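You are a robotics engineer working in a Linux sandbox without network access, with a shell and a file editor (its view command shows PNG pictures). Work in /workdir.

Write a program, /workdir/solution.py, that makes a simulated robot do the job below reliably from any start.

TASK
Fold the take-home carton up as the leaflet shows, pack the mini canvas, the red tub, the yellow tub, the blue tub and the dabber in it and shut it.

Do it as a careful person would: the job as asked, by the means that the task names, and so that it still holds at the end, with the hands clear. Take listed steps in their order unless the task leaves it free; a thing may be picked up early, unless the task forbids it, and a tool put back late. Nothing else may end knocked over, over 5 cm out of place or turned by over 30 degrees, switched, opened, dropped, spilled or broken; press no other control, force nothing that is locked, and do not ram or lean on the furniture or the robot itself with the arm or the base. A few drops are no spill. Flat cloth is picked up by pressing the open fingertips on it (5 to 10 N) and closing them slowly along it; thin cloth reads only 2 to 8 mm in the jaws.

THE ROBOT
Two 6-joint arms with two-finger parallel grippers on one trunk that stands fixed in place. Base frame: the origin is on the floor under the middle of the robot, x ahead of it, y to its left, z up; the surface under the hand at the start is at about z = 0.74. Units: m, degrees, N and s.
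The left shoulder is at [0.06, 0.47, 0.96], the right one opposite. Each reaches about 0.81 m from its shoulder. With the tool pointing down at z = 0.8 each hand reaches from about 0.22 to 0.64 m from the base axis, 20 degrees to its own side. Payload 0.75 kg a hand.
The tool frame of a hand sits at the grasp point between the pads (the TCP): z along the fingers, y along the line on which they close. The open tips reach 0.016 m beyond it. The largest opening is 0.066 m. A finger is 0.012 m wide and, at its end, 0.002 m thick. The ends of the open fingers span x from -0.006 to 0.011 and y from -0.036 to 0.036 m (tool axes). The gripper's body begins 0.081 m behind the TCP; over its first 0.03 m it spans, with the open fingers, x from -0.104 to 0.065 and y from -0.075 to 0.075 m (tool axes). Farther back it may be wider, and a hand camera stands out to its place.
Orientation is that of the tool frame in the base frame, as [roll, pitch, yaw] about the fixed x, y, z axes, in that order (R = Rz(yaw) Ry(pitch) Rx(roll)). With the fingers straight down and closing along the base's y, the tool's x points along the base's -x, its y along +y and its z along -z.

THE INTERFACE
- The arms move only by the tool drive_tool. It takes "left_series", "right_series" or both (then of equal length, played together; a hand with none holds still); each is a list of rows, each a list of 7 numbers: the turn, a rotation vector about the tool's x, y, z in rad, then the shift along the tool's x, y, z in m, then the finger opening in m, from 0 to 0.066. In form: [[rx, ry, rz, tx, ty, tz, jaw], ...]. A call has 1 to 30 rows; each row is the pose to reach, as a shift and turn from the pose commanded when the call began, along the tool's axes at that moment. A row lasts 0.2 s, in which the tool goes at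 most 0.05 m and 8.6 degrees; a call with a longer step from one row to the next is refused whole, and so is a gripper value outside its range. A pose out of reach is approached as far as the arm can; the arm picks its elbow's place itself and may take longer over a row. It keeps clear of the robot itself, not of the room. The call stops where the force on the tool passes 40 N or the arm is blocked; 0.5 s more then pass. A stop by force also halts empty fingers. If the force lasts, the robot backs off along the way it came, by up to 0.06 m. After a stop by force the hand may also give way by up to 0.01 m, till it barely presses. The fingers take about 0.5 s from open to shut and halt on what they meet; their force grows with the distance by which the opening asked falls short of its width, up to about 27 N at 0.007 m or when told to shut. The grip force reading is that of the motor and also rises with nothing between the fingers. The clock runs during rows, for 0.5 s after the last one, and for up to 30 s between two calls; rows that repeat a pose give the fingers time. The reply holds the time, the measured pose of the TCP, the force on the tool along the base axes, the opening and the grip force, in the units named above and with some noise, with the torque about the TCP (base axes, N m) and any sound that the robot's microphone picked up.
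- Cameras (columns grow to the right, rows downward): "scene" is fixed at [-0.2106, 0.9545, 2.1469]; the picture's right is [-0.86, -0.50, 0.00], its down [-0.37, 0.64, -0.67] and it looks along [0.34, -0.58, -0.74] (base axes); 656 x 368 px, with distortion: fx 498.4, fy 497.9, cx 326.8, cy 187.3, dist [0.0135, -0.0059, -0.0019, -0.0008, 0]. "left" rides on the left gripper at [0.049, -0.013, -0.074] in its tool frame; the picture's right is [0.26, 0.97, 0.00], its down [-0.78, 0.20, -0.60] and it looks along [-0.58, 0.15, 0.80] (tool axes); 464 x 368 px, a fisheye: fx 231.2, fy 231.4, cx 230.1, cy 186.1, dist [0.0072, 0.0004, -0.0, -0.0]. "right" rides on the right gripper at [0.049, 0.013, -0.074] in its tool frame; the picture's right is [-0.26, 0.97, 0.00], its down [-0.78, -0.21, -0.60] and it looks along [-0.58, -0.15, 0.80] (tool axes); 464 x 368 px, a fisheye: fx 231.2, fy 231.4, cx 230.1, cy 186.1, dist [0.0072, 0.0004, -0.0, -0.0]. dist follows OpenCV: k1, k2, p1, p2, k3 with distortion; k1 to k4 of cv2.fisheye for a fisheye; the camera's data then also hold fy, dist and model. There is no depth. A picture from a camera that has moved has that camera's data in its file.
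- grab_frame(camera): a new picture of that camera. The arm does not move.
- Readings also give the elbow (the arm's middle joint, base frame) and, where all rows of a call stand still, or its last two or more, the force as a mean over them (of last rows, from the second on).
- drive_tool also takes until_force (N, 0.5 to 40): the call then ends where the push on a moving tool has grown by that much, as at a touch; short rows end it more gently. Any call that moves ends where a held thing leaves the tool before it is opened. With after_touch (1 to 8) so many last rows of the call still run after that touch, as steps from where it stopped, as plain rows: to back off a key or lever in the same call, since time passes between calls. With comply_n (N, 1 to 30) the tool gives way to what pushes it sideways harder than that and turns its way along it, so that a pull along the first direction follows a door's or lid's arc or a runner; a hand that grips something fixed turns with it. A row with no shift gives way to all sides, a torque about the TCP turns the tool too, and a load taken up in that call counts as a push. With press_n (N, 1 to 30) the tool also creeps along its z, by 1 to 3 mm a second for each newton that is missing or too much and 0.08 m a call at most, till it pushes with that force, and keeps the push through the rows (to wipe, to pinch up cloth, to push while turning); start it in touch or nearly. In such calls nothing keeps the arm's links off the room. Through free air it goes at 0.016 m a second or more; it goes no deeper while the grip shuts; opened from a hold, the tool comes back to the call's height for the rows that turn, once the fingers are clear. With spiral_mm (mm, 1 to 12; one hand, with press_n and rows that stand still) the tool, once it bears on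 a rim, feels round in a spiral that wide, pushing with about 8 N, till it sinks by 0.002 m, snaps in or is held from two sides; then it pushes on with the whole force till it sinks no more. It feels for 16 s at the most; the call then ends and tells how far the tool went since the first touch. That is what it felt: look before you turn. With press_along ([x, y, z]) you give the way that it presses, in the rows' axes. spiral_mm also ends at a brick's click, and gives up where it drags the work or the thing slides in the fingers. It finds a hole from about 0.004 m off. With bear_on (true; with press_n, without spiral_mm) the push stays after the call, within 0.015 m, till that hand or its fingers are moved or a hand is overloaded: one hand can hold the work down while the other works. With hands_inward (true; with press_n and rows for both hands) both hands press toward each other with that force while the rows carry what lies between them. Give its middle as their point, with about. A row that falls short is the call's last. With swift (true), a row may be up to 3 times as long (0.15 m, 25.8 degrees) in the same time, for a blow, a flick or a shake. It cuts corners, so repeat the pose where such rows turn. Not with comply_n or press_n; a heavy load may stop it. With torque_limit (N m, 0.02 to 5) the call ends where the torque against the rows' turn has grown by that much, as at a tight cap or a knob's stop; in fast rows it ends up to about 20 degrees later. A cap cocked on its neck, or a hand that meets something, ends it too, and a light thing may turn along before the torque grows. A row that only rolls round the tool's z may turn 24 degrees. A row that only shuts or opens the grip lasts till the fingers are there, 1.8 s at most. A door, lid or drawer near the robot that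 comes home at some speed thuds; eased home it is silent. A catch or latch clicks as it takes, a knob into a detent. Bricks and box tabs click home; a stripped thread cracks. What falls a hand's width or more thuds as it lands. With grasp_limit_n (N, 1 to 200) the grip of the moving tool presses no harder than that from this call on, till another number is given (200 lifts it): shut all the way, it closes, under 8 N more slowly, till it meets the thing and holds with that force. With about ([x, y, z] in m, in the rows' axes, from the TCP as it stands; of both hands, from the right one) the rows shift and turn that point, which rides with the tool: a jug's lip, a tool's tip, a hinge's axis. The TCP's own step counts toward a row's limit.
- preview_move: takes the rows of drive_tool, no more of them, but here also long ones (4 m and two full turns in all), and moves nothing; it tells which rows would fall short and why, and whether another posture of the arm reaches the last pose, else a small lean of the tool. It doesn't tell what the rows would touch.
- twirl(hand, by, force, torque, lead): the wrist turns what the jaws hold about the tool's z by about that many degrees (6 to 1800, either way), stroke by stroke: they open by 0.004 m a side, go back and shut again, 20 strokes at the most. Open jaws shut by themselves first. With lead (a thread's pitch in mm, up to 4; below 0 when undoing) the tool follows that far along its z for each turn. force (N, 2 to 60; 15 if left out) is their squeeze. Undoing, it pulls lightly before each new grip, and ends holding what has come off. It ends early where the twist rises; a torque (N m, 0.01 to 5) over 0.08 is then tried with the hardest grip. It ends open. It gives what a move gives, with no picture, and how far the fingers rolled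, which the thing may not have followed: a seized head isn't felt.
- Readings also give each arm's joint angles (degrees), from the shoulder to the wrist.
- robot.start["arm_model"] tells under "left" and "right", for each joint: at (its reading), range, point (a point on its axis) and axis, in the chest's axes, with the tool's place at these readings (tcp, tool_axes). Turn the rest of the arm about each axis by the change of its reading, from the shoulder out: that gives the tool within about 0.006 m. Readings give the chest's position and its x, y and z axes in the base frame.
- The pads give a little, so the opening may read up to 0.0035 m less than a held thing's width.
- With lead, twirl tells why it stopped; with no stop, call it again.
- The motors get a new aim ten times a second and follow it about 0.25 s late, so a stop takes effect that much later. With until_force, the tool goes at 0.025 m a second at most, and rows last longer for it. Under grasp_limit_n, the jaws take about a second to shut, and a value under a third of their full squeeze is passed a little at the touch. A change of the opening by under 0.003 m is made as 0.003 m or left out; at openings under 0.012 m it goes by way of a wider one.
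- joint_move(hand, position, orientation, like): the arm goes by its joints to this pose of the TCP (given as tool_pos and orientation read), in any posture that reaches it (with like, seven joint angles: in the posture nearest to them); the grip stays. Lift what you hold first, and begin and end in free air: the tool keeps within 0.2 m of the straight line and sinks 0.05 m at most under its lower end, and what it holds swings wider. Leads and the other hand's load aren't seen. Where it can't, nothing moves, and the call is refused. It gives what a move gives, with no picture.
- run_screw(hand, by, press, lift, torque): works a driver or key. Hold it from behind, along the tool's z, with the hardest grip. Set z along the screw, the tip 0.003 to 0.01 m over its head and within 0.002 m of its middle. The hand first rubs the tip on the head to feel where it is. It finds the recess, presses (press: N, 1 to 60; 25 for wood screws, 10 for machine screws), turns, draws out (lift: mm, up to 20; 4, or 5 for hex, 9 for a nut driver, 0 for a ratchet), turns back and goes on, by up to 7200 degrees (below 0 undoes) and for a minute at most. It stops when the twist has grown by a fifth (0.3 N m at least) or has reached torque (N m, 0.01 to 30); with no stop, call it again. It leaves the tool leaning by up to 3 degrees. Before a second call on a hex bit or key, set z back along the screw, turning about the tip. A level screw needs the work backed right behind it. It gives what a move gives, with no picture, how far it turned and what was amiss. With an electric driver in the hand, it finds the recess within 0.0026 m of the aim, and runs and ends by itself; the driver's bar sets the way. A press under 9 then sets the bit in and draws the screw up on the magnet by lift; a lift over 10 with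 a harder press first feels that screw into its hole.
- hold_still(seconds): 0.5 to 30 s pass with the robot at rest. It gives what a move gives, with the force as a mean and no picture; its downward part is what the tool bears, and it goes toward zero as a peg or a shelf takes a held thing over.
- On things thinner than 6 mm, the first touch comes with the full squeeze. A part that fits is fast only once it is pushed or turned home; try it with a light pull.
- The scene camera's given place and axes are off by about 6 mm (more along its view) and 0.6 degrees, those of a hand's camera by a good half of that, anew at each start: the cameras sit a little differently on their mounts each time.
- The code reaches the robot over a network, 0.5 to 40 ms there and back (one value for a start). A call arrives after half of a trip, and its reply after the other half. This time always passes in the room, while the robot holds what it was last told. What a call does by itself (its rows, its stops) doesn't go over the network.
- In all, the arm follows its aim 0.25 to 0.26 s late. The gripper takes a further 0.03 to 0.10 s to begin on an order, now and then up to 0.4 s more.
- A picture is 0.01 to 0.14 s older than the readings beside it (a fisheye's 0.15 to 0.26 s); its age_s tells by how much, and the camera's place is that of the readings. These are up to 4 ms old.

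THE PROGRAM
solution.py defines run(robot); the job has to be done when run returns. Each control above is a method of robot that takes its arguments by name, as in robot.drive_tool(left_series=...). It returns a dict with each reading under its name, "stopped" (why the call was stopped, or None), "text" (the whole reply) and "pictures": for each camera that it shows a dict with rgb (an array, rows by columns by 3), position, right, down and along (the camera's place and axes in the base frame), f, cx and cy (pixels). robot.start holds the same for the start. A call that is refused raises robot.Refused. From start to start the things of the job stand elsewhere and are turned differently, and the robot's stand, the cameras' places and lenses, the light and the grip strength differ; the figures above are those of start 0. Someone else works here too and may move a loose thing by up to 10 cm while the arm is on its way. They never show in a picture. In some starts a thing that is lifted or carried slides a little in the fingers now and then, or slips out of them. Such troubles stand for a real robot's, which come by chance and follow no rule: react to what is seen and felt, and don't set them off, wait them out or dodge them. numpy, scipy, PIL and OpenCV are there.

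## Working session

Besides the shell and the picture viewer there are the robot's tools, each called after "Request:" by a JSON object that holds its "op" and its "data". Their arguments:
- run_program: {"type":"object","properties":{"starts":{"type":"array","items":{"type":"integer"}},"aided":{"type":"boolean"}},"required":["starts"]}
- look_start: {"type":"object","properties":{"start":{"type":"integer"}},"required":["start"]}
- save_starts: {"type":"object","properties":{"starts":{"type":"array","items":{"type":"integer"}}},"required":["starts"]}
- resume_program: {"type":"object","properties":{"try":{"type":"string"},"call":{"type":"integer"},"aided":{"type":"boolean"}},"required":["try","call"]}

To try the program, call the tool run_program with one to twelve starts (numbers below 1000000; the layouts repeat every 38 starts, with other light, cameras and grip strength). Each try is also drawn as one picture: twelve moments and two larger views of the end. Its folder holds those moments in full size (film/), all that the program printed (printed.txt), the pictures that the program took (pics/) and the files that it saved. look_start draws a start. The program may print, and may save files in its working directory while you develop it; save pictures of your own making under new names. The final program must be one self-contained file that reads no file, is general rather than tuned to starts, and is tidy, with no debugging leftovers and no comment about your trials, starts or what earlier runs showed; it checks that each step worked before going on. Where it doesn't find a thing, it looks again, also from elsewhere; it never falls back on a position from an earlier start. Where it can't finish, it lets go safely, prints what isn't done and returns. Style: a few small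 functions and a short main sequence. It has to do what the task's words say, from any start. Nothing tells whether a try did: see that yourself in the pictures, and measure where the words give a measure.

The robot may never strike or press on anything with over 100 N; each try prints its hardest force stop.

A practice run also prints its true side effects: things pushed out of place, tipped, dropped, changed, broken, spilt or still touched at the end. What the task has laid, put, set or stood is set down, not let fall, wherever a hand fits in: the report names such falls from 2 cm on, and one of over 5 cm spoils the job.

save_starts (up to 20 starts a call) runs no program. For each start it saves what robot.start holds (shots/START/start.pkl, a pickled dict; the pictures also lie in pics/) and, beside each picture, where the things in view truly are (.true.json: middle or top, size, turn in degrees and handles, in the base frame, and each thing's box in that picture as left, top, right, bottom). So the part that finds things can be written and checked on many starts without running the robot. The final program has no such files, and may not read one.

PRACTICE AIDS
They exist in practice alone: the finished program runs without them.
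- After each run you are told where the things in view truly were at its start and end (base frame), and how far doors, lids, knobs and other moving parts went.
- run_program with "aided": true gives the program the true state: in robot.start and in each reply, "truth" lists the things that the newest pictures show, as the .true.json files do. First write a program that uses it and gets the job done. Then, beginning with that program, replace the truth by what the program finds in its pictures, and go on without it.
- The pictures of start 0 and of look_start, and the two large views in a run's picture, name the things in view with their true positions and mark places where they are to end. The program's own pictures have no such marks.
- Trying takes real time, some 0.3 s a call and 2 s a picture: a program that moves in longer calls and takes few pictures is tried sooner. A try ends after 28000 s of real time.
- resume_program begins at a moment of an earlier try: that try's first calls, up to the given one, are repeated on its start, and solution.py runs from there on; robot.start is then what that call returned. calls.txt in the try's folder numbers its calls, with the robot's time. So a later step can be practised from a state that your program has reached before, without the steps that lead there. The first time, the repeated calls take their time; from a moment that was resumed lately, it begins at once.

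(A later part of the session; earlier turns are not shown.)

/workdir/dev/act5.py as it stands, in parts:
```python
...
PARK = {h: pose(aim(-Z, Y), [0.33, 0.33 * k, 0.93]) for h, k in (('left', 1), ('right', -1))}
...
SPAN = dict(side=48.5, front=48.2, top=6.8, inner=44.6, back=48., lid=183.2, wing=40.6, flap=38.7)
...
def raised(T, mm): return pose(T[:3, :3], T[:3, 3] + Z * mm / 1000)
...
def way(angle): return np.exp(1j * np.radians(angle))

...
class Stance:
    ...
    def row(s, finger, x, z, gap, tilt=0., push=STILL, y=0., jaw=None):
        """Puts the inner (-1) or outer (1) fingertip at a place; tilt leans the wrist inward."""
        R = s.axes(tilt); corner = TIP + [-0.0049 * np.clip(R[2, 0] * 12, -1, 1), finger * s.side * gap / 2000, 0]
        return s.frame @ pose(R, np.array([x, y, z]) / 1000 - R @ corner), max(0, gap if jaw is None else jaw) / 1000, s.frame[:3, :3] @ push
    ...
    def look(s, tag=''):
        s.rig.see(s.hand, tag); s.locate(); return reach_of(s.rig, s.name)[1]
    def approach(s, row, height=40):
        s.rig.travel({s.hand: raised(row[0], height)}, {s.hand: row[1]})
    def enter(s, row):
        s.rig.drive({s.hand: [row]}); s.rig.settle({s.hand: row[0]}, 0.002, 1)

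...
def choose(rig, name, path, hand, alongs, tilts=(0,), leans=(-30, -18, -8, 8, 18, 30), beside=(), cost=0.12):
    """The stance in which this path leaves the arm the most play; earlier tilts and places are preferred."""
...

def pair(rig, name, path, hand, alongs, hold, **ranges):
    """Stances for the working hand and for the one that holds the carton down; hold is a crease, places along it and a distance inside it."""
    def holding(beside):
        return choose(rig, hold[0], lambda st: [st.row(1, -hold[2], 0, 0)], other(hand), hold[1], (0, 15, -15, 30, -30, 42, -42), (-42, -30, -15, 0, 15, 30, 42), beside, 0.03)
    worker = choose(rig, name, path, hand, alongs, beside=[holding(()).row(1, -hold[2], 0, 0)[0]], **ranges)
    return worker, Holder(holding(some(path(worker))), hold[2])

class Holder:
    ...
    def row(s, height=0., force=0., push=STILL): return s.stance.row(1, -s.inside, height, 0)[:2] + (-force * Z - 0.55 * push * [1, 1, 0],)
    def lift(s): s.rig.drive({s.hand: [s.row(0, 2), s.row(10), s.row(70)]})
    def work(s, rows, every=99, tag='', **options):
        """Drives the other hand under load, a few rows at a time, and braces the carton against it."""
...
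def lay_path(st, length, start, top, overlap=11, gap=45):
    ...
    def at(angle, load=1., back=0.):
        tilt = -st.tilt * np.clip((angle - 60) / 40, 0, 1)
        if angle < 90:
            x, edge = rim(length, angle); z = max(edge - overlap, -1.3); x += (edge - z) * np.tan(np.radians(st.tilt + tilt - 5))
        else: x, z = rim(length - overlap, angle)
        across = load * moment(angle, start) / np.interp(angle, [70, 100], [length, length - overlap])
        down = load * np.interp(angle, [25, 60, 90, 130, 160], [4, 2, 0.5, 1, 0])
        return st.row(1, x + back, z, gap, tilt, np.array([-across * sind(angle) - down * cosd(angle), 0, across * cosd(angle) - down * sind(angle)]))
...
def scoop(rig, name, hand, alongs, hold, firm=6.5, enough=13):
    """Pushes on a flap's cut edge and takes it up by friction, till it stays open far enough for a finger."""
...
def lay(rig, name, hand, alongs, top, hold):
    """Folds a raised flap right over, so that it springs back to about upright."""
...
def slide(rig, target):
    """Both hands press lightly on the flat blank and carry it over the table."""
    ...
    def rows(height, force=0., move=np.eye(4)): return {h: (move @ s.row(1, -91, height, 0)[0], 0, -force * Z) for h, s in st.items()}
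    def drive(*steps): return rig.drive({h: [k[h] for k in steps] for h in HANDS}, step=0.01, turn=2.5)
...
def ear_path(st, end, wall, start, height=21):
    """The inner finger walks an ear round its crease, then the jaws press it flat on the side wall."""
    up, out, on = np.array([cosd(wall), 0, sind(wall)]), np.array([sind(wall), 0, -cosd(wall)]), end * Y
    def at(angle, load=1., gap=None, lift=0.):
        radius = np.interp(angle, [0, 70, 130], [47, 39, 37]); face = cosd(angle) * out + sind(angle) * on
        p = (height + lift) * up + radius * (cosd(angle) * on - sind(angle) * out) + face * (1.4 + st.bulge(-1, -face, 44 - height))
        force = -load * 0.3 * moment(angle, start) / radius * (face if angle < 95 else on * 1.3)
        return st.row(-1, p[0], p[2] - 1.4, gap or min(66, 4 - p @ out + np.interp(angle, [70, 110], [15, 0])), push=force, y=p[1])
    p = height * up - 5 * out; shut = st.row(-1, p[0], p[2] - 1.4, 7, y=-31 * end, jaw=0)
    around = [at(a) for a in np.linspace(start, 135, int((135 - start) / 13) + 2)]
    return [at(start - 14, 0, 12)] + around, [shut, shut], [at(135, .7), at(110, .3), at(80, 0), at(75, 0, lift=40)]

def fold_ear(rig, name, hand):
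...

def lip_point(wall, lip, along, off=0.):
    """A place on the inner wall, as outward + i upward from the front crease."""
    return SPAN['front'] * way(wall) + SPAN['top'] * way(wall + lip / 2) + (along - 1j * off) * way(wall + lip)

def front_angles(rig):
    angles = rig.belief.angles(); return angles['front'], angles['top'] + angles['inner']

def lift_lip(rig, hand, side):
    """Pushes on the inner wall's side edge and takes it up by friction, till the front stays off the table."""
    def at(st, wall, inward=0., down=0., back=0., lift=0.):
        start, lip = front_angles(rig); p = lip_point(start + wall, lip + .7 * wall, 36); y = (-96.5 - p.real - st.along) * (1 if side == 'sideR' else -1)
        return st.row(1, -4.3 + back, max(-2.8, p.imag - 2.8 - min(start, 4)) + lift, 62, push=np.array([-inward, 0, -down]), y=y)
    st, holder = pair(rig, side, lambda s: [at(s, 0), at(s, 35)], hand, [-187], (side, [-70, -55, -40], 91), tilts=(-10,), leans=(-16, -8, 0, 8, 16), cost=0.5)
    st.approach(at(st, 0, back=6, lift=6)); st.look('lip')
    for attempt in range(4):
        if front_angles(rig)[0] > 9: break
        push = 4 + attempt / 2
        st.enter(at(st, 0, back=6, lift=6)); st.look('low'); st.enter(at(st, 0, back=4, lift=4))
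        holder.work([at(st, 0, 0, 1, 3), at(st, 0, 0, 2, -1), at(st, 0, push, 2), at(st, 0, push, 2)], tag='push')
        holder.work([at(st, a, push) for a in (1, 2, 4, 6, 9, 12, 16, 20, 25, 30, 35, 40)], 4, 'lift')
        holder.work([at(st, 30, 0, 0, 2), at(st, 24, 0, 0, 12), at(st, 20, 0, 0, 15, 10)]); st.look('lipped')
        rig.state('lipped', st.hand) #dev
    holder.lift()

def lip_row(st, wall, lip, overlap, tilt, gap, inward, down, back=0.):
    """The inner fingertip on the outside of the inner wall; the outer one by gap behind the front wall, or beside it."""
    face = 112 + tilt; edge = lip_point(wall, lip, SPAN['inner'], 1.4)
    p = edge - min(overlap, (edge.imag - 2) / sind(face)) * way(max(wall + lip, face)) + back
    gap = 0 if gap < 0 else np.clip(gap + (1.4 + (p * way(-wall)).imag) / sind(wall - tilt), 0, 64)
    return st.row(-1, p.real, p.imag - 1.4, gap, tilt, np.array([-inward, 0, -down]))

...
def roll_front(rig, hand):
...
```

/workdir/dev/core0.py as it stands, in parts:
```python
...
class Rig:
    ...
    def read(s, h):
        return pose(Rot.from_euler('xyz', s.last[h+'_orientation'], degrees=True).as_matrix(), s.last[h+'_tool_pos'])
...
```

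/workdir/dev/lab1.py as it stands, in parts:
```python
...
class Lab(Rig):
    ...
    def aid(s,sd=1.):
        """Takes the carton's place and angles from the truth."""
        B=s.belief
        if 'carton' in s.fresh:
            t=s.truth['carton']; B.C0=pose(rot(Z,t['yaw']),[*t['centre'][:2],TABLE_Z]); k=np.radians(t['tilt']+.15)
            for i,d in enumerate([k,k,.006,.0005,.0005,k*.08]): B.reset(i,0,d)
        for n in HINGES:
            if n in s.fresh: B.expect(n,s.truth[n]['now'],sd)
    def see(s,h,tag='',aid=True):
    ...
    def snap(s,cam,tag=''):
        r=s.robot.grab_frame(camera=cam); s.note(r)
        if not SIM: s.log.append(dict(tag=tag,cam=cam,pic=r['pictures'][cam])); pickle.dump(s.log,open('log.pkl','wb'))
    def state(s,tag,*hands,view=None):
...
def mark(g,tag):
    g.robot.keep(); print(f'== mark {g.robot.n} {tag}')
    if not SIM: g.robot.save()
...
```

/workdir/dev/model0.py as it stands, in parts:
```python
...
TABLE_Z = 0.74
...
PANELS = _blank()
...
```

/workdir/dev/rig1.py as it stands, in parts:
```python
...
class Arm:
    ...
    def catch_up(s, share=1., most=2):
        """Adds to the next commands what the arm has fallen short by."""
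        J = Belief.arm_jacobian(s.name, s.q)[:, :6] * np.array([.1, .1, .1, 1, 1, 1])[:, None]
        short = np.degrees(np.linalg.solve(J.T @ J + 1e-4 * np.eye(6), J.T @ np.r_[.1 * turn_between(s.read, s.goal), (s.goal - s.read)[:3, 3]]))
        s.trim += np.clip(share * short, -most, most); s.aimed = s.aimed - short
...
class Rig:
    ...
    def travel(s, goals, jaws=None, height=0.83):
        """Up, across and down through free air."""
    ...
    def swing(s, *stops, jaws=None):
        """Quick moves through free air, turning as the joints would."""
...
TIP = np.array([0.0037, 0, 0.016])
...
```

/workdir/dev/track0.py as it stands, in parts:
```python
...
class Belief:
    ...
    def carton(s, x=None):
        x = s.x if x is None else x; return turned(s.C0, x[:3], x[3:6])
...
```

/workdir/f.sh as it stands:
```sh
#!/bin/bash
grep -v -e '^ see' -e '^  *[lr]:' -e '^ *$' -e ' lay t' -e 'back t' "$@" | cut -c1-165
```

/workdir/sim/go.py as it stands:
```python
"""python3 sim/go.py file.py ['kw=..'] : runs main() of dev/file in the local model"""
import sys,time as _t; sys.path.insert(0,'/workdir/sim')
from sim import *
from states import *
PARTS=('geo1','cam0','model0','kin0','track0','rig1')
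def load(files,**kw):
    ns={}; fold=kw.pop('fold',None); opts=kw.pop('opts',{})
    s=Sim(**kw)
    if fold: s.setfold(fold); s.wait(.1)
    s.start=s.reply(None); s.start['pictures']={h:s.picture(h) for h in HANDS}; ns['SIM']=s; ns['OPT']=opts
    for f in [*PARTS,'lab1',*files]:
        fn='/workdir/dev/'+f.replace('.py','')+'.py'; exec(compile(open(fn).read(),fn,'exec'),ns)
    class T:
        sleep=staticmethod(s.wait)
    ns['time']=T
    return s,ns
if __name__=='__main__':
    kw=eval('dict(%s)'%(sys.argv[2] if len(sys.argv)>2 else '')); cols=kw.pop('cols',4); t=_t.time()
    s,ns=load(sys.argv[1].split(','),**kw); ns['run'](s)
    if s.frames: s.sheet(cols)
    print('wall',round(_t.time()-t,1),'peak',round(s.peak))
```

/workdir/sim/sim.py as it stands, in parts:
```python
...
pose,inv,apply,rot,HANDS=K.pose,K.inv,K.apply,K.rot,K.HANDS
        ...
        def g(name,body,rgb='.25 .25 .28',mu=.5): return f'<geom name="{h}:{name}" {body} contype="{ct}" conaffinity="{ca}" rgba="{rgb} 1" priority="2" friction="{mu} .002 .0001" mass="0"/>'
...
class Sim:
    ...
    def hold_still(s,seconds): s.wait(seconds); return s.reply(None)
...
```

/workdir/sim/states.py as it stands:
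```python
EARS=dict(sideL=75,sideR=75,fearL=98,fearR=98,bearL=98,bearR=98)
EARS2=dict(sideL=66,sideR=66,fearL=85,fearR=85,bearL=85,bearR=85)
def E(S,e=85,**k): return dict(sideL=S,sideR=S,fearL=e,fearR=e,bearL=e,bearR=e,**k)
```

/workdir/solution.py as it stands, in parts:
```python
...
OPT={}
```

```bash
cd /workdir && python3 - <<'EOF'
s=open('dev/act5.py').read()
# lay: extra push where the ears meet the blank
s=s.replace("down = load * np.interp(angle, [25, 60, 90, 130, 160], [4, 2, 0.5, 1, 0])","across += load * st.name.startswith('side') * np.interp(angle, [138, 148], [0, 4])\n        down = load * np.interp(angle, [25, 60, 90, 130, 160], [4, 2, 0.5, 1, 0])")
s=s.replace("gap or min(66, 4 - p @ out + np.interp(angle, [70, 110], [15, 0]))","gap or np.clip(4 - p @ out + np.interp(angle, [70, 110], [15, 0]), 12, 66)")
s=s.replace("return [at(start - 14, 0, 12)] + around","return [at(start - 14, 0)] + around")
a=s.index("def lip_point("); b=s.index("def front_angles")
s=s[:a]+'''def lip_point(name, wall, lip, short, off=0.):
    """A place short of the inner wall's or the lid's end, as outward + i upward from the wall's foot."""
    top, length = (SPAN['top'], SPAN['inner']) if name == 'front' else (0, SPAN['lid'])
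    return SPAN[name] * way(wall) + top * way(wall + lip / 2) + (length - short - 1j * off) * way(wall + lip)

'''+s[b:]
s=s.replace("lip_point(start + wall, lip + .7 * wall, 36)","lip_point('front', start + wall, lip + .7 * wall, 11)").replace("lip_point(wall, lip, SPAN['inner'], 1.4)","lip_point(st.name, wall, lip, 0, 1.4)")
s=s.replace("if front_angles(rig)[0] > 9: break","if front_angles(rig)[0] > 5: break")
s=s.replace("holder.work([at(st, a, push) for a in (1, 2, 4, 6, 9, 12, 16, 20, 25, 30, 35, 40)], 4, 'lift')","holder.work([at(st, a, push) for a in (1, 2, 4, 6, 9, 12, 15, 18, 21, 24, 28, 32)], 99, 'lift')")
s=s.replace("holder.work([at(st, 30, 0, 0, 2), at(st, 24, 0, 0, 12), at(st, 20, 0, 0, 15, 10)])","holder.work([at(st, 24, 0, 0, 8), at(st, 20, 0, 0, 15, 10)])")
s+='''
def grip_row(st, radius, angle, gap=0., clear=0.):
    p = (radius + clear) * way(angle); return st.row(0, p.real, p.imag - 1.4, gap, angle - 90)

def swung(rig, name, row, angle, share=1.):
    """A row carried round one of the base's creases; the hand turns by a share of the angle."""
    C = rig.belief.carton(); point, axis = apply(C, PANELS[name][1]), C[:3, :3] @ PANELS[name][2]; held = apply(row[0], TIP)
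    R = rot(axis, angle * share) @ row[0][:3, :3]
    return pose(R, point + rot(axis, angle) @ (held - point) - R @ TIP), *row[1:]

def rock(rig, top=55):
    """Holds the far side flat and tips the blank up by the near one, which creases the far side."""
    def path(st):
        angle = rig.belief.angles()['sideL']; held = grip_row(st, 26, angle)
        arc = lambda *angles: [swung(rig, 'sideR', held, -a) for a in angles]
        return [grip_row(st, 26, angle, 30)], [held] * 2, arc(*np.linspace(5, top, 9), top * .75, top * .5), arc(top * .3, 5, 0) + [grip_row(st, 26, angle, 30), grip_row(st, 26, angle, 30, 50)]
    st, holder = pair(rig, 'sideL', lambda s: sum(path(s), []), 'right', [-55], ('sideR', [75], -16), leans=(-30, -18, -8, 8, 18, 30), hold_tilts=(0, -15))
    st.approach(path(st)[0][0]); st.look('rock'); first, grip, up, down = path(st); st.enter(first[0])
    holder.work(grip, grasp_limit_n=12, tag='grip'); holder.work(up, 99, 'rock'); holder.lift()
    rig.drive({st.hand: down}); st.look('rocked')
    rig.state('rocked', st.hand) #dev

def lift_lid(rig, top=62):
    """Takes the near wing and lifts the lid by it, so that it stays off the table."""
    def path(st):
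        angle = rig.belief.angles()['wingL']; held = grip_row(st, 22, angle)
        arc = lambda *angles: [swung(rig, 'back', held, a, .6) for a in angles]
        return [grip_row(st, 22, angle, 30)], [held] * 2, arc(*np.linspace(5, top, 9), top * .7, top * .4), [swung(rig, 'back', grip_row(st, 22, angle, 30, c), top * .4, .6) for c in (0, 0, 50)]
    st, holder = pair(rig, 'wingL', lambda s: sum(path(s), []), 'left', [250], ('front', [0, 20, -20], 60), leans=(-30, -18, 18, 30))
    st.approach(path(st)[0][0]); st.look('lid'); first, grip, up, off = path(st); st.enter(first[0])
    holder.work(grip, grasp_limit_n=10, tag='grip'); holder.work(up, 99, 'lid'); holder.work(off); st.look('lifted')
    rig.state('lifted', st.hand) #dev
    return holder

RAISE = [(45, 15, 22, -45, -1, .5, 0), (58, 28, 28, -45, -1, 1, 0), (66, 28, 70, -48, -1, 1, 0), (72, 28, 110, -52, 20, 1.5, 0), (80, 36, 138, -55, 6, 2, 0), (90, 40, 140, -55, 0, 4, 1)]
SHUT = [(90, 50, 140, -46, 0, 4, 2), (90, 60, 140, -38, 0, 4, 3), (90, 70, 138, -30, 0, 4, 4), (90, 78, 135, -22, 0, 4, 5)]
def back_path(st, wall, lid):
    return [lip_row(st, *r) for r in [(wall, lid, 22, -45, -1, 0, 0, back) for back in (14, 0)] + [r for r in RAISE if r[0] + r[1] > min(wall + lid + 10, 85)]]

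def raise_back(rig, holder):
    angles = lambda: [rig.belief.angles()[n] for n in ('back', 'lid')]
    st = choose(rig, 'back', lambda s: back_path(s, *angles()), 'left', [0], leans=(-30, -18, -8, 0, 8, 18, 30), beside=[holder.row()[0]])
    rig.travel({st.hand: raised(back_path(st, *angles())[0][0], 50)}, {st.hand: 0}, 0.96); st.look('back'); rows = back_path(st, *angles()); st.enter(rows[0])
    holder.work(rows[1:], 3, 'raise'); holder.work(rows[-2:-5:-1] + [lip_row(st, 50, 14, 22, -45, -1, 0, 0, 25)]); st.look('raised')
    rig.state('raised', st.hand) #dev
    holder.lift()

def shut(rig):
    angles = lambda: [rig.belief.angles()[n] for n in ('back', 'lid')]
    stop = lambda s, x=1.4, z=38, push=0: s.row(1, x, z, 0, -45, push * -X)
    front = choose(rig, 'front', lambda s: [stop(s), s.row(1, -25, 52, 0)], 'right', [0], leans=(-18, -8, 0, 8, 18))
    st = choose(rig, 'back', lambda s: back_path(s, *angles()) + [lip_row(s, *r) for r in SHUT], 'left', [0], leans=(-30, -18, -8, 0, 8, 18, 30))
    front.approach(stop(front, 8)); front.look('stop'); front.enter(stop(front, 5)); front.enter(stop(front))
    rig.travel({st.hand: raised(back_path(st, *angles())[0][0], 50)}, {st.hand: 0}, 0.98); st.look('back'); rows = back_path(st, *angles()) + [lip_row(st, *r) for r in SHUT]; st.enter(rows[0])
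    for k in range(1, len(rows), 2):
        rig.drive({st.hand: rows[k:k + 2], front.hand: [stop(front, push=2)] * len(rows[k:k + 2])}); rig.arm[st.hand].catch_up(.7, 3)
        rig.see('right', 'shut'); rig.state('shut', 'left', 'right') #dev
    last = lip_row(st, 90, 86, 135, -14, 0, 4, 6)
    for a, b in (([stop(front, 8), stop(front, 6, 68)], rows[-1]), ([stop(front, -5, 68), stop(front, -17, 66, 2)], rows[-1]), ([stop(front, -17, 64, 2)], last), ([stop(front, 10, 70)], last)):
        rig.drive({front.hand: a, st.hand: [b] * len(a)})
        rig.see('right', 'tuck'); rig.state('tuck', 'right', 'left') #dev
    last = lip_row(st, 90, 90, 135, -12, 0, 4, 4)
    for a in ([front.row(1, 10, 100, 0, -20), front.row(1, -22, 95, 0, -10)], [front.row(1, -22, 49, 0, -10, -3 * Z)], [front.row(1, -22, 48, 0, -10, -9 * Z)]):
        rig.drive({front.hand: a, st.hand: [last] * len(a)})
        rig.snap('right'); rig.state('press', 'right', 'left') #dev
    rig.drive({st.hand: [st.row(1, 10, 45, 60, -12), st.row(1, 20, 120, 60, -12)]})
    rig.snap('left'); rig.state('left off', 'left') #dev
    rig.drive({front.hand: [front.row(1, -22, 55, 0, -10), front.row(1, 20, 130, 0, -10)]})
    rig.snap('right'); rig.state('right off', 'right') #dev
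'''
s=s.replace("def pair(rig, name, path, hand, alongs, hold, **ranges):","def pair(rig, name, path, hand, alongs, hold, hold_tilts=(0, 15, -15, 30, -30, 42, -42), **ranges):").replace("hold[1], (0, 15, -15, 30, -30, 42, -42), (-42","hold[1], hold_tilts, (-42")
open('dev/act5.py','w').write(s)
EOF
cat > dev/h1.py <<'EOF'
def place(g,x,y):
    C=g.belief.carton()
    if np.hypot(C[0,3]-x,C[1,3]-y)>.015 or abs(C[1,0])>.1: slide(g,pose(np.eye(3),[x,y,TABLE_Z])); g.aid()
def main(g):
    A=lambda n:g.belief.angles()[n]
    def need(n,lo,tag=None):
        g.aid(); assert A(n)>lo,(n,A(n)); mark(g,tag or n)
        if OPT.get('upto')==(tag or n): raise KeyboardInterrupt
    try:
        if not hasattr(g,'begun'):
            g.begun=1; g.swing(PARK)
            if not OPT.get('fixed'): place(g,.395,-.06); need('lid',-5,'slid')
        def side(n):
            for _ in range(2):
                if A(n)<74 and A('fear'+n[-1])<20: lay(g,n,'right',[-40,-60],156,(n,[40,20,60,0],91)); need(n,40)
        if A('sideL')<13: scoop(g,'sideL','right',[-20,-40,-60,0],('sideL',[-20,0,20,40],115)); need('sideL',10,'scooped')
        side('sideL')
        if A('sideR')<13: rock(g); need('sideR',10,'rocked')
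        side('sideR'); side('sideL')
        for n,hand in (('fearL','right'),('fearR','right'),('bearL','left'),('bearR','left')):
            if A(n)<60:
                if n=='bearR' and not OPT.get('fixed'): place(g,.36,-.05)
                fold_ear(g,n,hand); need(n,70)
        OPT['log']=1
        if A('front')<5: lift_lip(g,'right',OPT.get('side','sideR')); need('front',4,'lip')
        if A('front')<80: roll_front(g,'right'); need('front',80)
        OPT['log']=0
        for n in ('wingR','wingL','flap'):
            if A(n)<13: scoop(g,n,'left',*(([0,-30,30],(n,[0,-20,20],135)) if n=='flap' else ([215,235],(n,[195,175,155],110)))); need(n,10,'scooped'+n)
            if A(n)<75: lay(g,n,'left',*(([0,-30,30],172,(n,[0,-20,20],150)) if n=='flap' else ([270,285],168,(n,[180,160,200],86)))); need(n,60)
        OPT['log']=1
        if A('back')<10: raise_back(g,lift_lid(g)); need('back',30)
        shut(g); mark(g,'shut')
        g.robot.hold_still(seconds=3); g.swing(PARK); g.snap('scene'); g.snap('left'); g.snap('right'); g.state('end','left')
    except KeyboardInterrupt: pass
EOF
python3 sim/go.py act5,h1 "C=(.395,-.06,0),off=1,edge=.24,cols=6,mu_f=.33,mu_t=.25,ear=1,fold=dict(sideL=25),opts=dict(fixed=1,log=1,upto='bearR',view=dict(az=-100,el=20,at=(0,0,60),width=.5,size=(220,180)))" | ./f.sh
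```

```text
 stance sideL left along 40 lean 15 tilt 0 side 1 score 13.5
 stance sideL right along -60 lean -18 tilt 0 side -1 score 0.1
 stance sideL left along 40 lean 30 tilt 0 side 1 score 13.2
  holds 12.8 reads [-6.  9. 22.]
#19 t=15.7 | r [-101 -45  73] e[-0 -0 -0] F[5 6 -8] gap 45.0/0 | hold 18 | sideL=44 | [0.421, -0.061, 0.742] 7 0
#20 laid t=15.9 | r [-101 -46  71] e[-1 -0 -0] F[6 6 -8] gap 45.0/0 | | [0.421, -0.061, 0.742] 7 0
== mark 21 sideL
 stance sideL left along 40 lean 30 tilt 0 side 1 score 14.0
 stance sideL right along -60 lean -8 tilt -10 side -1 score 8.5
 stance sideL left along 60 lean 30 tilt 0 side 1 score 13.0
  holds 12.8 reads [-6.  9. 22.]
#38 t=29.4 | r [-99 -45 72] e[-0 -0 -0] F[6 4 -7] gap 45.0/0 | hold 18 | sideL=44 | [0.446, -0.059, 0.742] 13 0
#39 laid t=29.6 | r [-99 -45 72] e[-0 -0 -0] F[6 4 -7] gap 45.0/0 | | [0.446, -0.059, 0.742] 13 0
== mark 40 sideL
 stance sideR left along 75 lean -42 tilt 0 side 1 score 10.0
 stance sideL right along -55 lean -8 tilt 0 side -1 score 0.9
 stance sideR left along 75 lean -42 tilt 0 side 1 score 10.0
  holds 13.3 reads [-8.  8. 21.]
#52 grip t=47.5 | r [-110 -50  19] e[0 -0 -1] F[-5 -3 8] gap 0.0/12 | hold 21 | sideL=24 | [0.448, -0.061, 0.742] 13 0
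   !! 53 right hand out of reach: row 3 joint 5 at its end [  54.   18.  122.  -55.   17. -179.]
#54 rock t=50.8 | r [-81 -51 110] e[-2 -0 -1] F[6 4 -7] gap 0.0/12 | hold 20 | | [0.448, -0.061, 0.742] 13 0
#57 rocked t=54.9 | r [-105 -58  85] e[30 -4 27] F[21 7 -1] gap 30.0/0 | sideL=21 | [0.443, -0.066, 0.741] 12 0
Traceback (most recent call last):
  File "/workdir/dev/lab1.py", line 89, in run
    try: main(g)
         ~~~~^^^
  File "/workdir/dev/h1.py", line 18, in main
    if A('sideR')<13: rock(g); need('sideR',10,'rocked')
                               ~~~~^^^^^^^^^^^^^^^^^^^^^
  File "/workdir/dev/h1.py", line 7, in need
    g.aid(); assert A(n)>lo,(n,A(n)); mark(g,tag or n)
                    ^^^^^^^
AssertionError: ('sideR', np.float64(-0.1))
== mark 57 end
wall 17.1 peak 24
```

View /workdir/scratch/a.png

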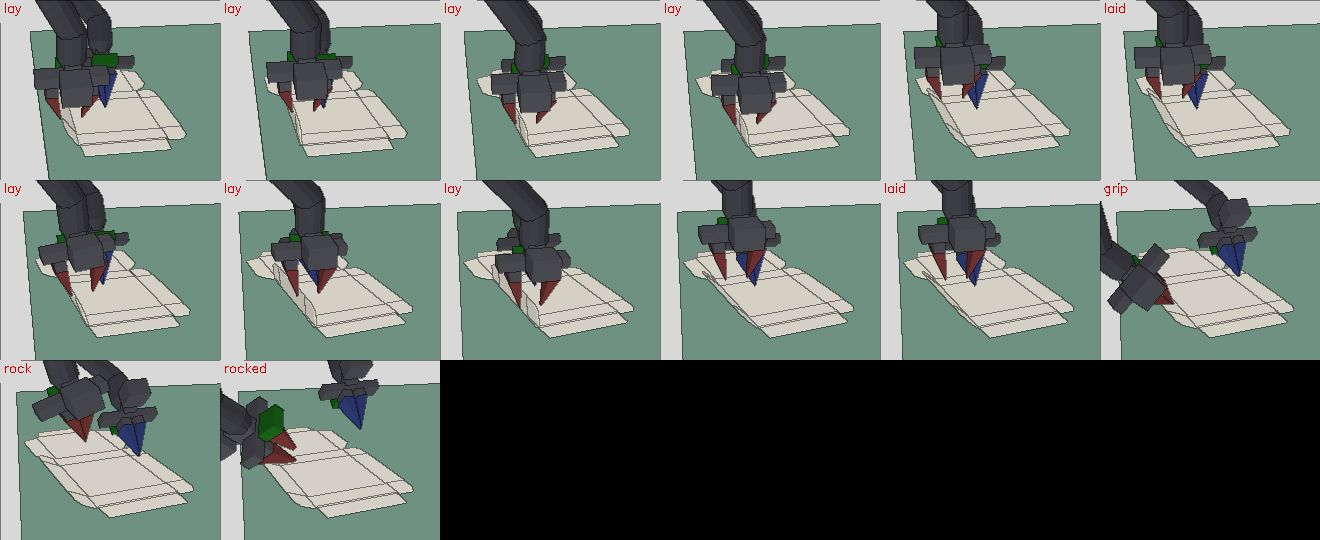

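```bash
cd /workdir && python3 sim/go.py act5,h1 "C=(.395,-.06,0),off=1,edge=.24,cols=6,mu_f=.35,mu_t=.5,ear=1,fold=dict(sideL=25),opts=dict(fixed=1,log=1,every=5,upto='bearR',view=dict(az=-100,el=20,at=(0,0,60),width=.5,size=(220,180)))" | ./f.sh
```

```text
 stance sideL left along 40 lean 15 tilt 0 side 1 score 13.5
 stance sideL right along -60 lean -18 tilt 0 side -1 score 0.1
 stance sideL left along 40 lean 30 tilt 0 side 1 score 13.2
  holds 12.2 reads [-7. 10. 22.]
#20 t=16.6 | r [-75 -54 73] e[-0 -0 -0] F[5 6 -8] gap 45.0/0 | hold 20 | sideL=79 fearL=-1 bearL=-1 | [0.4, -0.06, 0.742] 1 0
#21 laid t=16.8 | r [-75 -55 71] e[-0 -0 -0] F[5 6 -8] gap 45.0/0 | | [0.4, -0.06, 0.742] 1 0
== mark 22 sideL
 stance sideR left along 75 lean -42 tilt 0 side -1 score 8.9
 stance sideL right along -55 lean -18 tilt 0 side -1 score 1.0
 stance sideR left along 75 lean -42 tilt 0 side -1 score 8.9
  holds 13.6 reads [-8.  9. 21.]
#33 grip t=26.6 | r [-96 -52 27] e[1 -2 -1] F[-1 -2 4] gap 2.6/12 | hold 22 | | [0.4, -0.06, 0.742] 1 0
#35 rock t=28.1 | r [-71 -52 117] e[-1 -1 -2] F[-4 -5 3] gap 2.7/12 | hold 21 | back=3 lid=2 sideR=29 wingR=19 | [0.412, -0.06, 0.787] 1 29
#37 rock t=30.0 | r [-57 -52 144] e[0 -2 -2] F[4 4 -6] gap 2.6/12 | hold 18 | sideR=40 bearR=2 wingR=32 | [0.425, -0.06, 0.801] 1 40
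#39 rock t=30.9 | r [-75 -52 113] e[-0 0 1] F[4 5 -7] gap 2.7/12 | hold 18 | lid=-1 sideL=77 sideR=28 wingR=23 | [0.412, -0.059, 0.784] 0 28
#42 rocked t=34.9 | r [-108 -53  77] e[-1 -1 -1] F[4 6 -9] gap 30.0/0 | back=0 sideL=79 sideR=19 bearR=-0 wingR=17 | [0.401, -0.06, 0.741] 0 0
== mark 42 rocked
 stance sideR left along 40 lean -30 tilt 0 side -1 score 14.0
 stance sideR right along -60 lean 18 tilt 0 side 1 score 7.3
 stance sideR left along 40 lean -30 tilt 0 side -1 score 14.0
  holds 12.9 reads [-6.  9. 22.]
#61 t=49.2 | r [71 -54 73] e[0 -0 0] F[1 2 -6] gap 45.0/0 | hold 21 | sideR=78 fearR=-1 bearR=-1 | [0.4, -0.06, 0.742] -1 0
#62 laid t=49.5 | r [72 -55 72] e[0 -0 0] F[1 2 -6] gap 45.0/0 | | [0.4, -0.06, 0.741] -1 0
== mark 63 sideR
 stance sideL left along 37.32 lean 15 tilt 0 side 1 score 14.4
 stance sideL right along -93.3 lean -8 tilt -8 side -1 score 3.8
 stance sideL left along 55.98 lean 15 tilt 0 side 1 score 13.4
  holds 14.7 reads [-4.  7. 24.]
#73 fearL t=59.1 | r [-97 -128  24] e[0 0 0] F[-4 -4 8] gap 38.1/0 | hold 23 | sideL=85 fearL=43 | [0.4, -0.06, 0.741] 0 0
#75 fearL t=60.6 | r [-80 -82 28] e[-0 2 1] F[-3 -5 7] gap 43.0/0 | hold 23 | sideL=80 fearL=113 | [0.4, -0.06, 0.741] 0 0
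#77 fearL t=61.5 | r [-82 -66 27] e[1 1 1] F[-3 -6 7] gap 36.0/0 | hold 23 | sideL=77 fearL=134 | [0.4, -0.06, 0.741] 0 0
#79 pinch t=62.4 | r [-95 -61 23] e[-0 -4 -0] F[-4 -7 9] gap 3.7/14 | hold 23 | sideL=83 fearL=178 | [0.4, -0.06, 0.741] 0 0
#82 eared t=64.2 | r [-96 -114  65] e[-0 -0 -0] F[6  5 -10] gap 50.6/0 | | [0.4, -0.06, 0.741] -1 0
== mark 83 fearL
 stance sideR left along 37.32 lean -15 tilt 15 side -1 score 13.8
 stance sideR right along -93.3 lean 8 tilt -8 side 1 score 11.2
 stance sideR left along 37.32 lean -15 tilt 15 side -1 score 13.8
  holds 13.2 reads [-6.  9. 23.]
#94 fearR t=74.8 | r [95 -126  25] e[-2 4 1] F[5 2 -6] gap 37.9/0 | hold 24 | fearL=99 sideR=85 fearR=47 | [0.4, -0.06, 0.742] -1 0
#96 fearR t=76.3 | r [77 -80 29] e[-2 5 1] F[-4 -5 5] gap 43.0/0 | hold 24 | sideR=79 fearR=115 | [0.4, -0.06, 0.742] -1 0
#98 fearR t=77.2 | r [80 -64 27] e[-3 4 0] F[-4 -4 4] gap 36.0/0 | hold 24 | sideR=77 fearR=136 | [0.4, -0.06, 0.742] -1 0
#100 pinch t=78.1 | r [96 -63 25] e[1 -5 2] F[-5 -5 6] gap 3.7/14 | hold 24 | fearR=178 | [0.4, -0.06, 0.741] -1 0
#103 eared t=79.8 | r [98 -114  66] e[0 -0 0] F[0 1 -5] gap 50.6/0 | | [0.4, -0.06, 0.742] -1 0
== mark 104 fearR
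 stance sideL right along -37.32 lean 0 tilt 0 side -1 score 14.8
 stance sideL left along 93.3 lean 18 tilt -8 side 1 score 1.6
 stance sideL right along -37.32 lean 0 tilt 15 side -1 score 14.2
  holds 17.3 reads [-2. -4. 25.]
#115 bearL t=92.0 | l [-95 127 25] e[1 0 0] F[-4 5 7] gap 40.4/0 | hold 25 | sideL=83 bearL=44 | [0.4, -0.06, 0.742] -1 0
#117 bearL t=93.5 | l [-80 83 29] e[-1 -2 1] F[-3 7 6] gap 42.8/0 | hold 25 | sideL=79 bearL=113 | [0.4, -0.06, 0.742] -1 0
#119 bearL t=94.4 | l [-82 66 29] e[1 -2 2] F[-3 7 6] gap 35.8/0 | hold 25 | sideL=76 bearL=135 | [0.4, -0.06, 0.742] -1 0
#121 pinch t=95.3 | l [-94 61 24] e[0 4 0] F[-4 9 8] gap 3.7/14 | hold 24 | sideL=81 bearL=178 | [0.4, -0.06, 0.741] -1 0
#124 eared t=97.0 | l [-96 110 66] e[-0 0 -0] F[4 -7 -8] gap 51.7/0 | | [0.4, -0.06, 0.742] -1 0
== mark 125 bearL
 stance sideR right along -37.32 lean 0 tilt 0 side 1 score 14.8
 stance sideR left along 93.3 lean -30 tilt 0 side -1 score 2.4
 stance sideR right along -37.32 lean 15 tilt 0 side 1 score 14.2
  holds 14.7 reads [-4. -5. 24.]
#136 bearR t=107.6 | l [95 122 31] e[-2 -3 2] F[6 -4 -6] gap 41.4/0 | hold 23 | sideR=82 bearR=49 | [0.4, -0.06, 0.741] 0 0
#138 bearR t=109.1 | l [80 80 33] e[-1 -3 1] F[-4 6 5] gap 42.5/0 | hold 23 | sideR=80 bearR=113 | [0.4, -0.06, 0.741] 0 0
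#140 bearR t=110.0 | l [83 65 31] e[-1 -1 1] F[-4 6 5] gap 35.0/1 | hold 23 | bearR=136 | [0.4, -0.06, 0.741] 0 0
#142 pinch t=110.9 | l [94 64 30] e[0 5 4] F[-7 9 8] gap 3.7/14 | hold 23 | sideR=84 bearR=178 | [0.4, -0.061, 0.741] -1 0
#145 eared t=112.6 | l [96 110 71] e[0 0 0] F[1 -2 -5] gap 51.9/0 | | [0.4, -0.06, 0.741] -1 0
== mark 146 bearR
== mark 146 end
wall 32.6 peak 26
```

View /workdir/scratch/a.png

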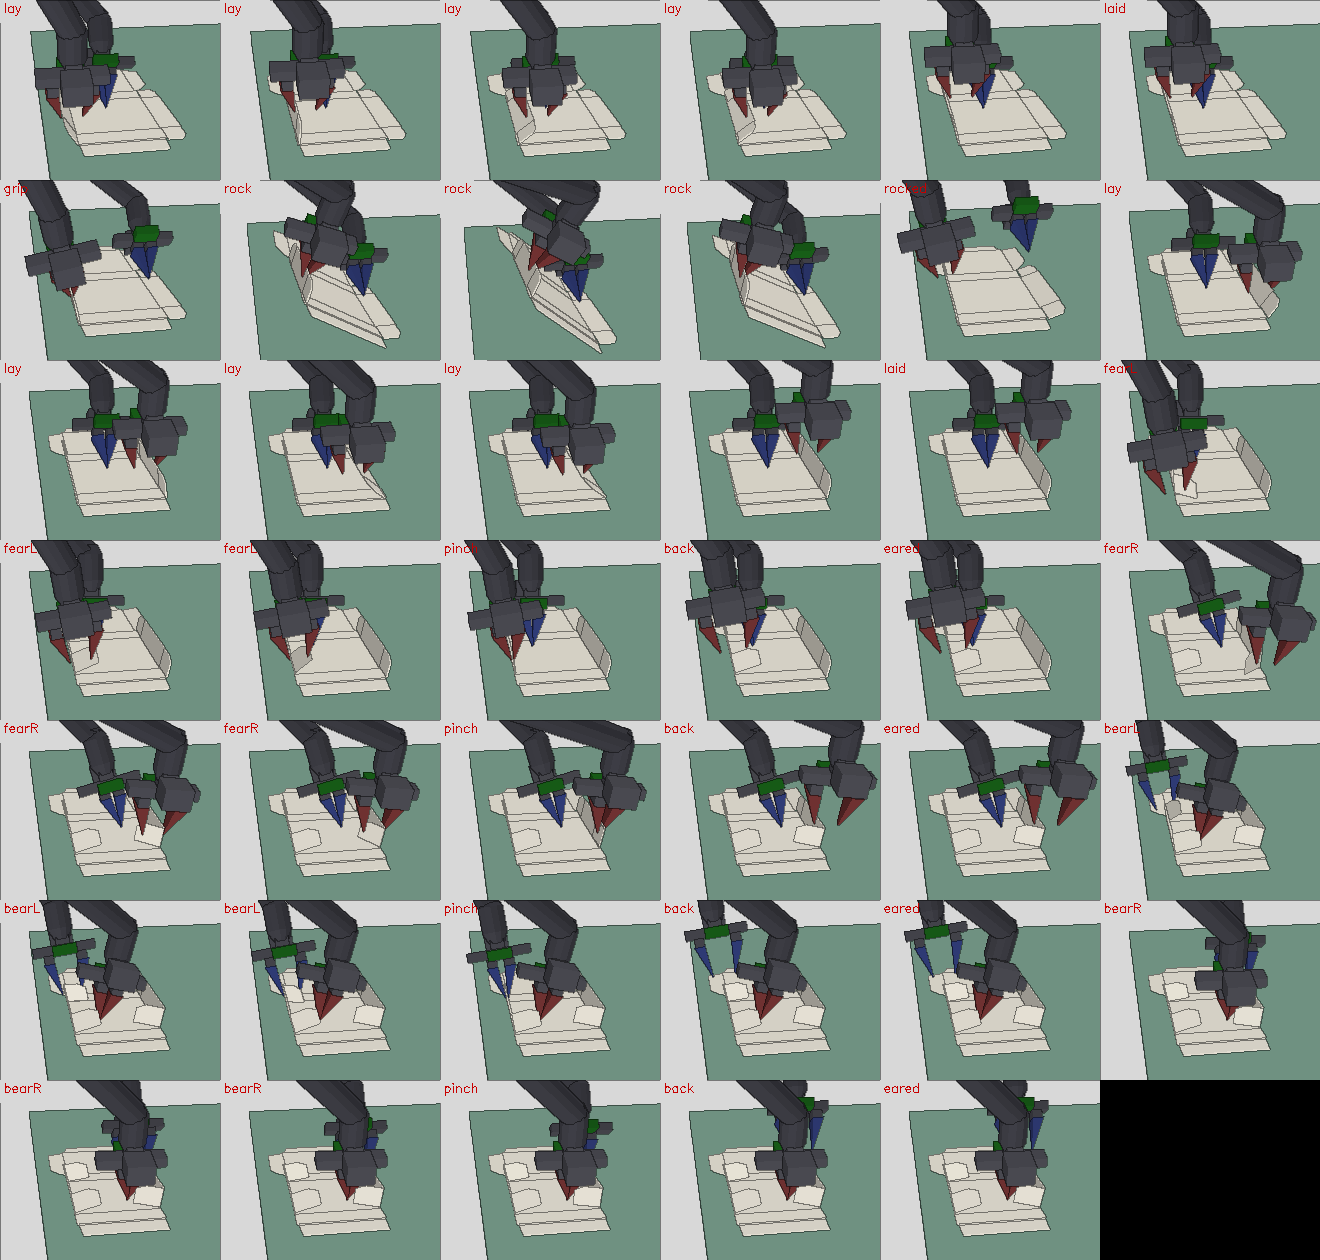

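```bash
cd /workdir && cat >> sim/states.py <<'EOF'
def TRAY(**k): return dict(sideL=89,sideR=89,fearL=89,fearR=89,bearL=89,bearR=89,front=90,top=90,inner=90,**k)
EOF
python3 sim/go.py act5,h1 "C=(.39,-.06,0),off=1,edge=.24,cols=7,mu_f=.35,mu_t=.5,ear=1,fold=TRAY(wingL=22,wingR=18,flap=22),opts=dict(fixed=1,view=dict(az=-15,el=15,at=(0,90,90),width=.6,size=(220,180)))" | ./f.sh
```

```text
 stance wingR right along 160 lean 42 tilt 0 side -1 score 5.6
 stance wingR left along 270 lean -18 tilt -20 side -1 score 12.1
 stance wingR right along 160 lean 42 tilt 0 side -1 score 5.6
  holds 13.0 reads [ -6. -11.  20.]
#16 laid t=17.2 | l [87 258 64] e[0 0 -0] F[1 -2 -6] gap 45.0/0 | front=90 top=90 inner=90 flap=22 sideL=90 fearL=90 bearL=89 wingL=22 sideR=90 fearR=90 bearR=89 win
Traceback (most recent call last):
  File "/workdir/dev/lab1.py", line 89, in run
    try: main(g)
         ~~~~^^^
  File "/workdir/dev/h1.py", line 30, in main
    if A(n)<75: lay(g,n,'left',*(([0,-30,30],172,(n,[0,-20,20],150)) if n=='flap' else ([270,285],168,(n,[180,160,200],86)))); need(n,60)
                                                                                                                               ~~~~^^^^^^
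  File "/workdir/dev/h1.py", line 7, in need
    g.aid(); assert A(n)>lo,(n,A(n)); mark(g,tag or n)
                    ^^^^^^^
AssertionError: ('wingR', np.float64(58.8))
== mark 17 end
wall 4.5 peak 22
```

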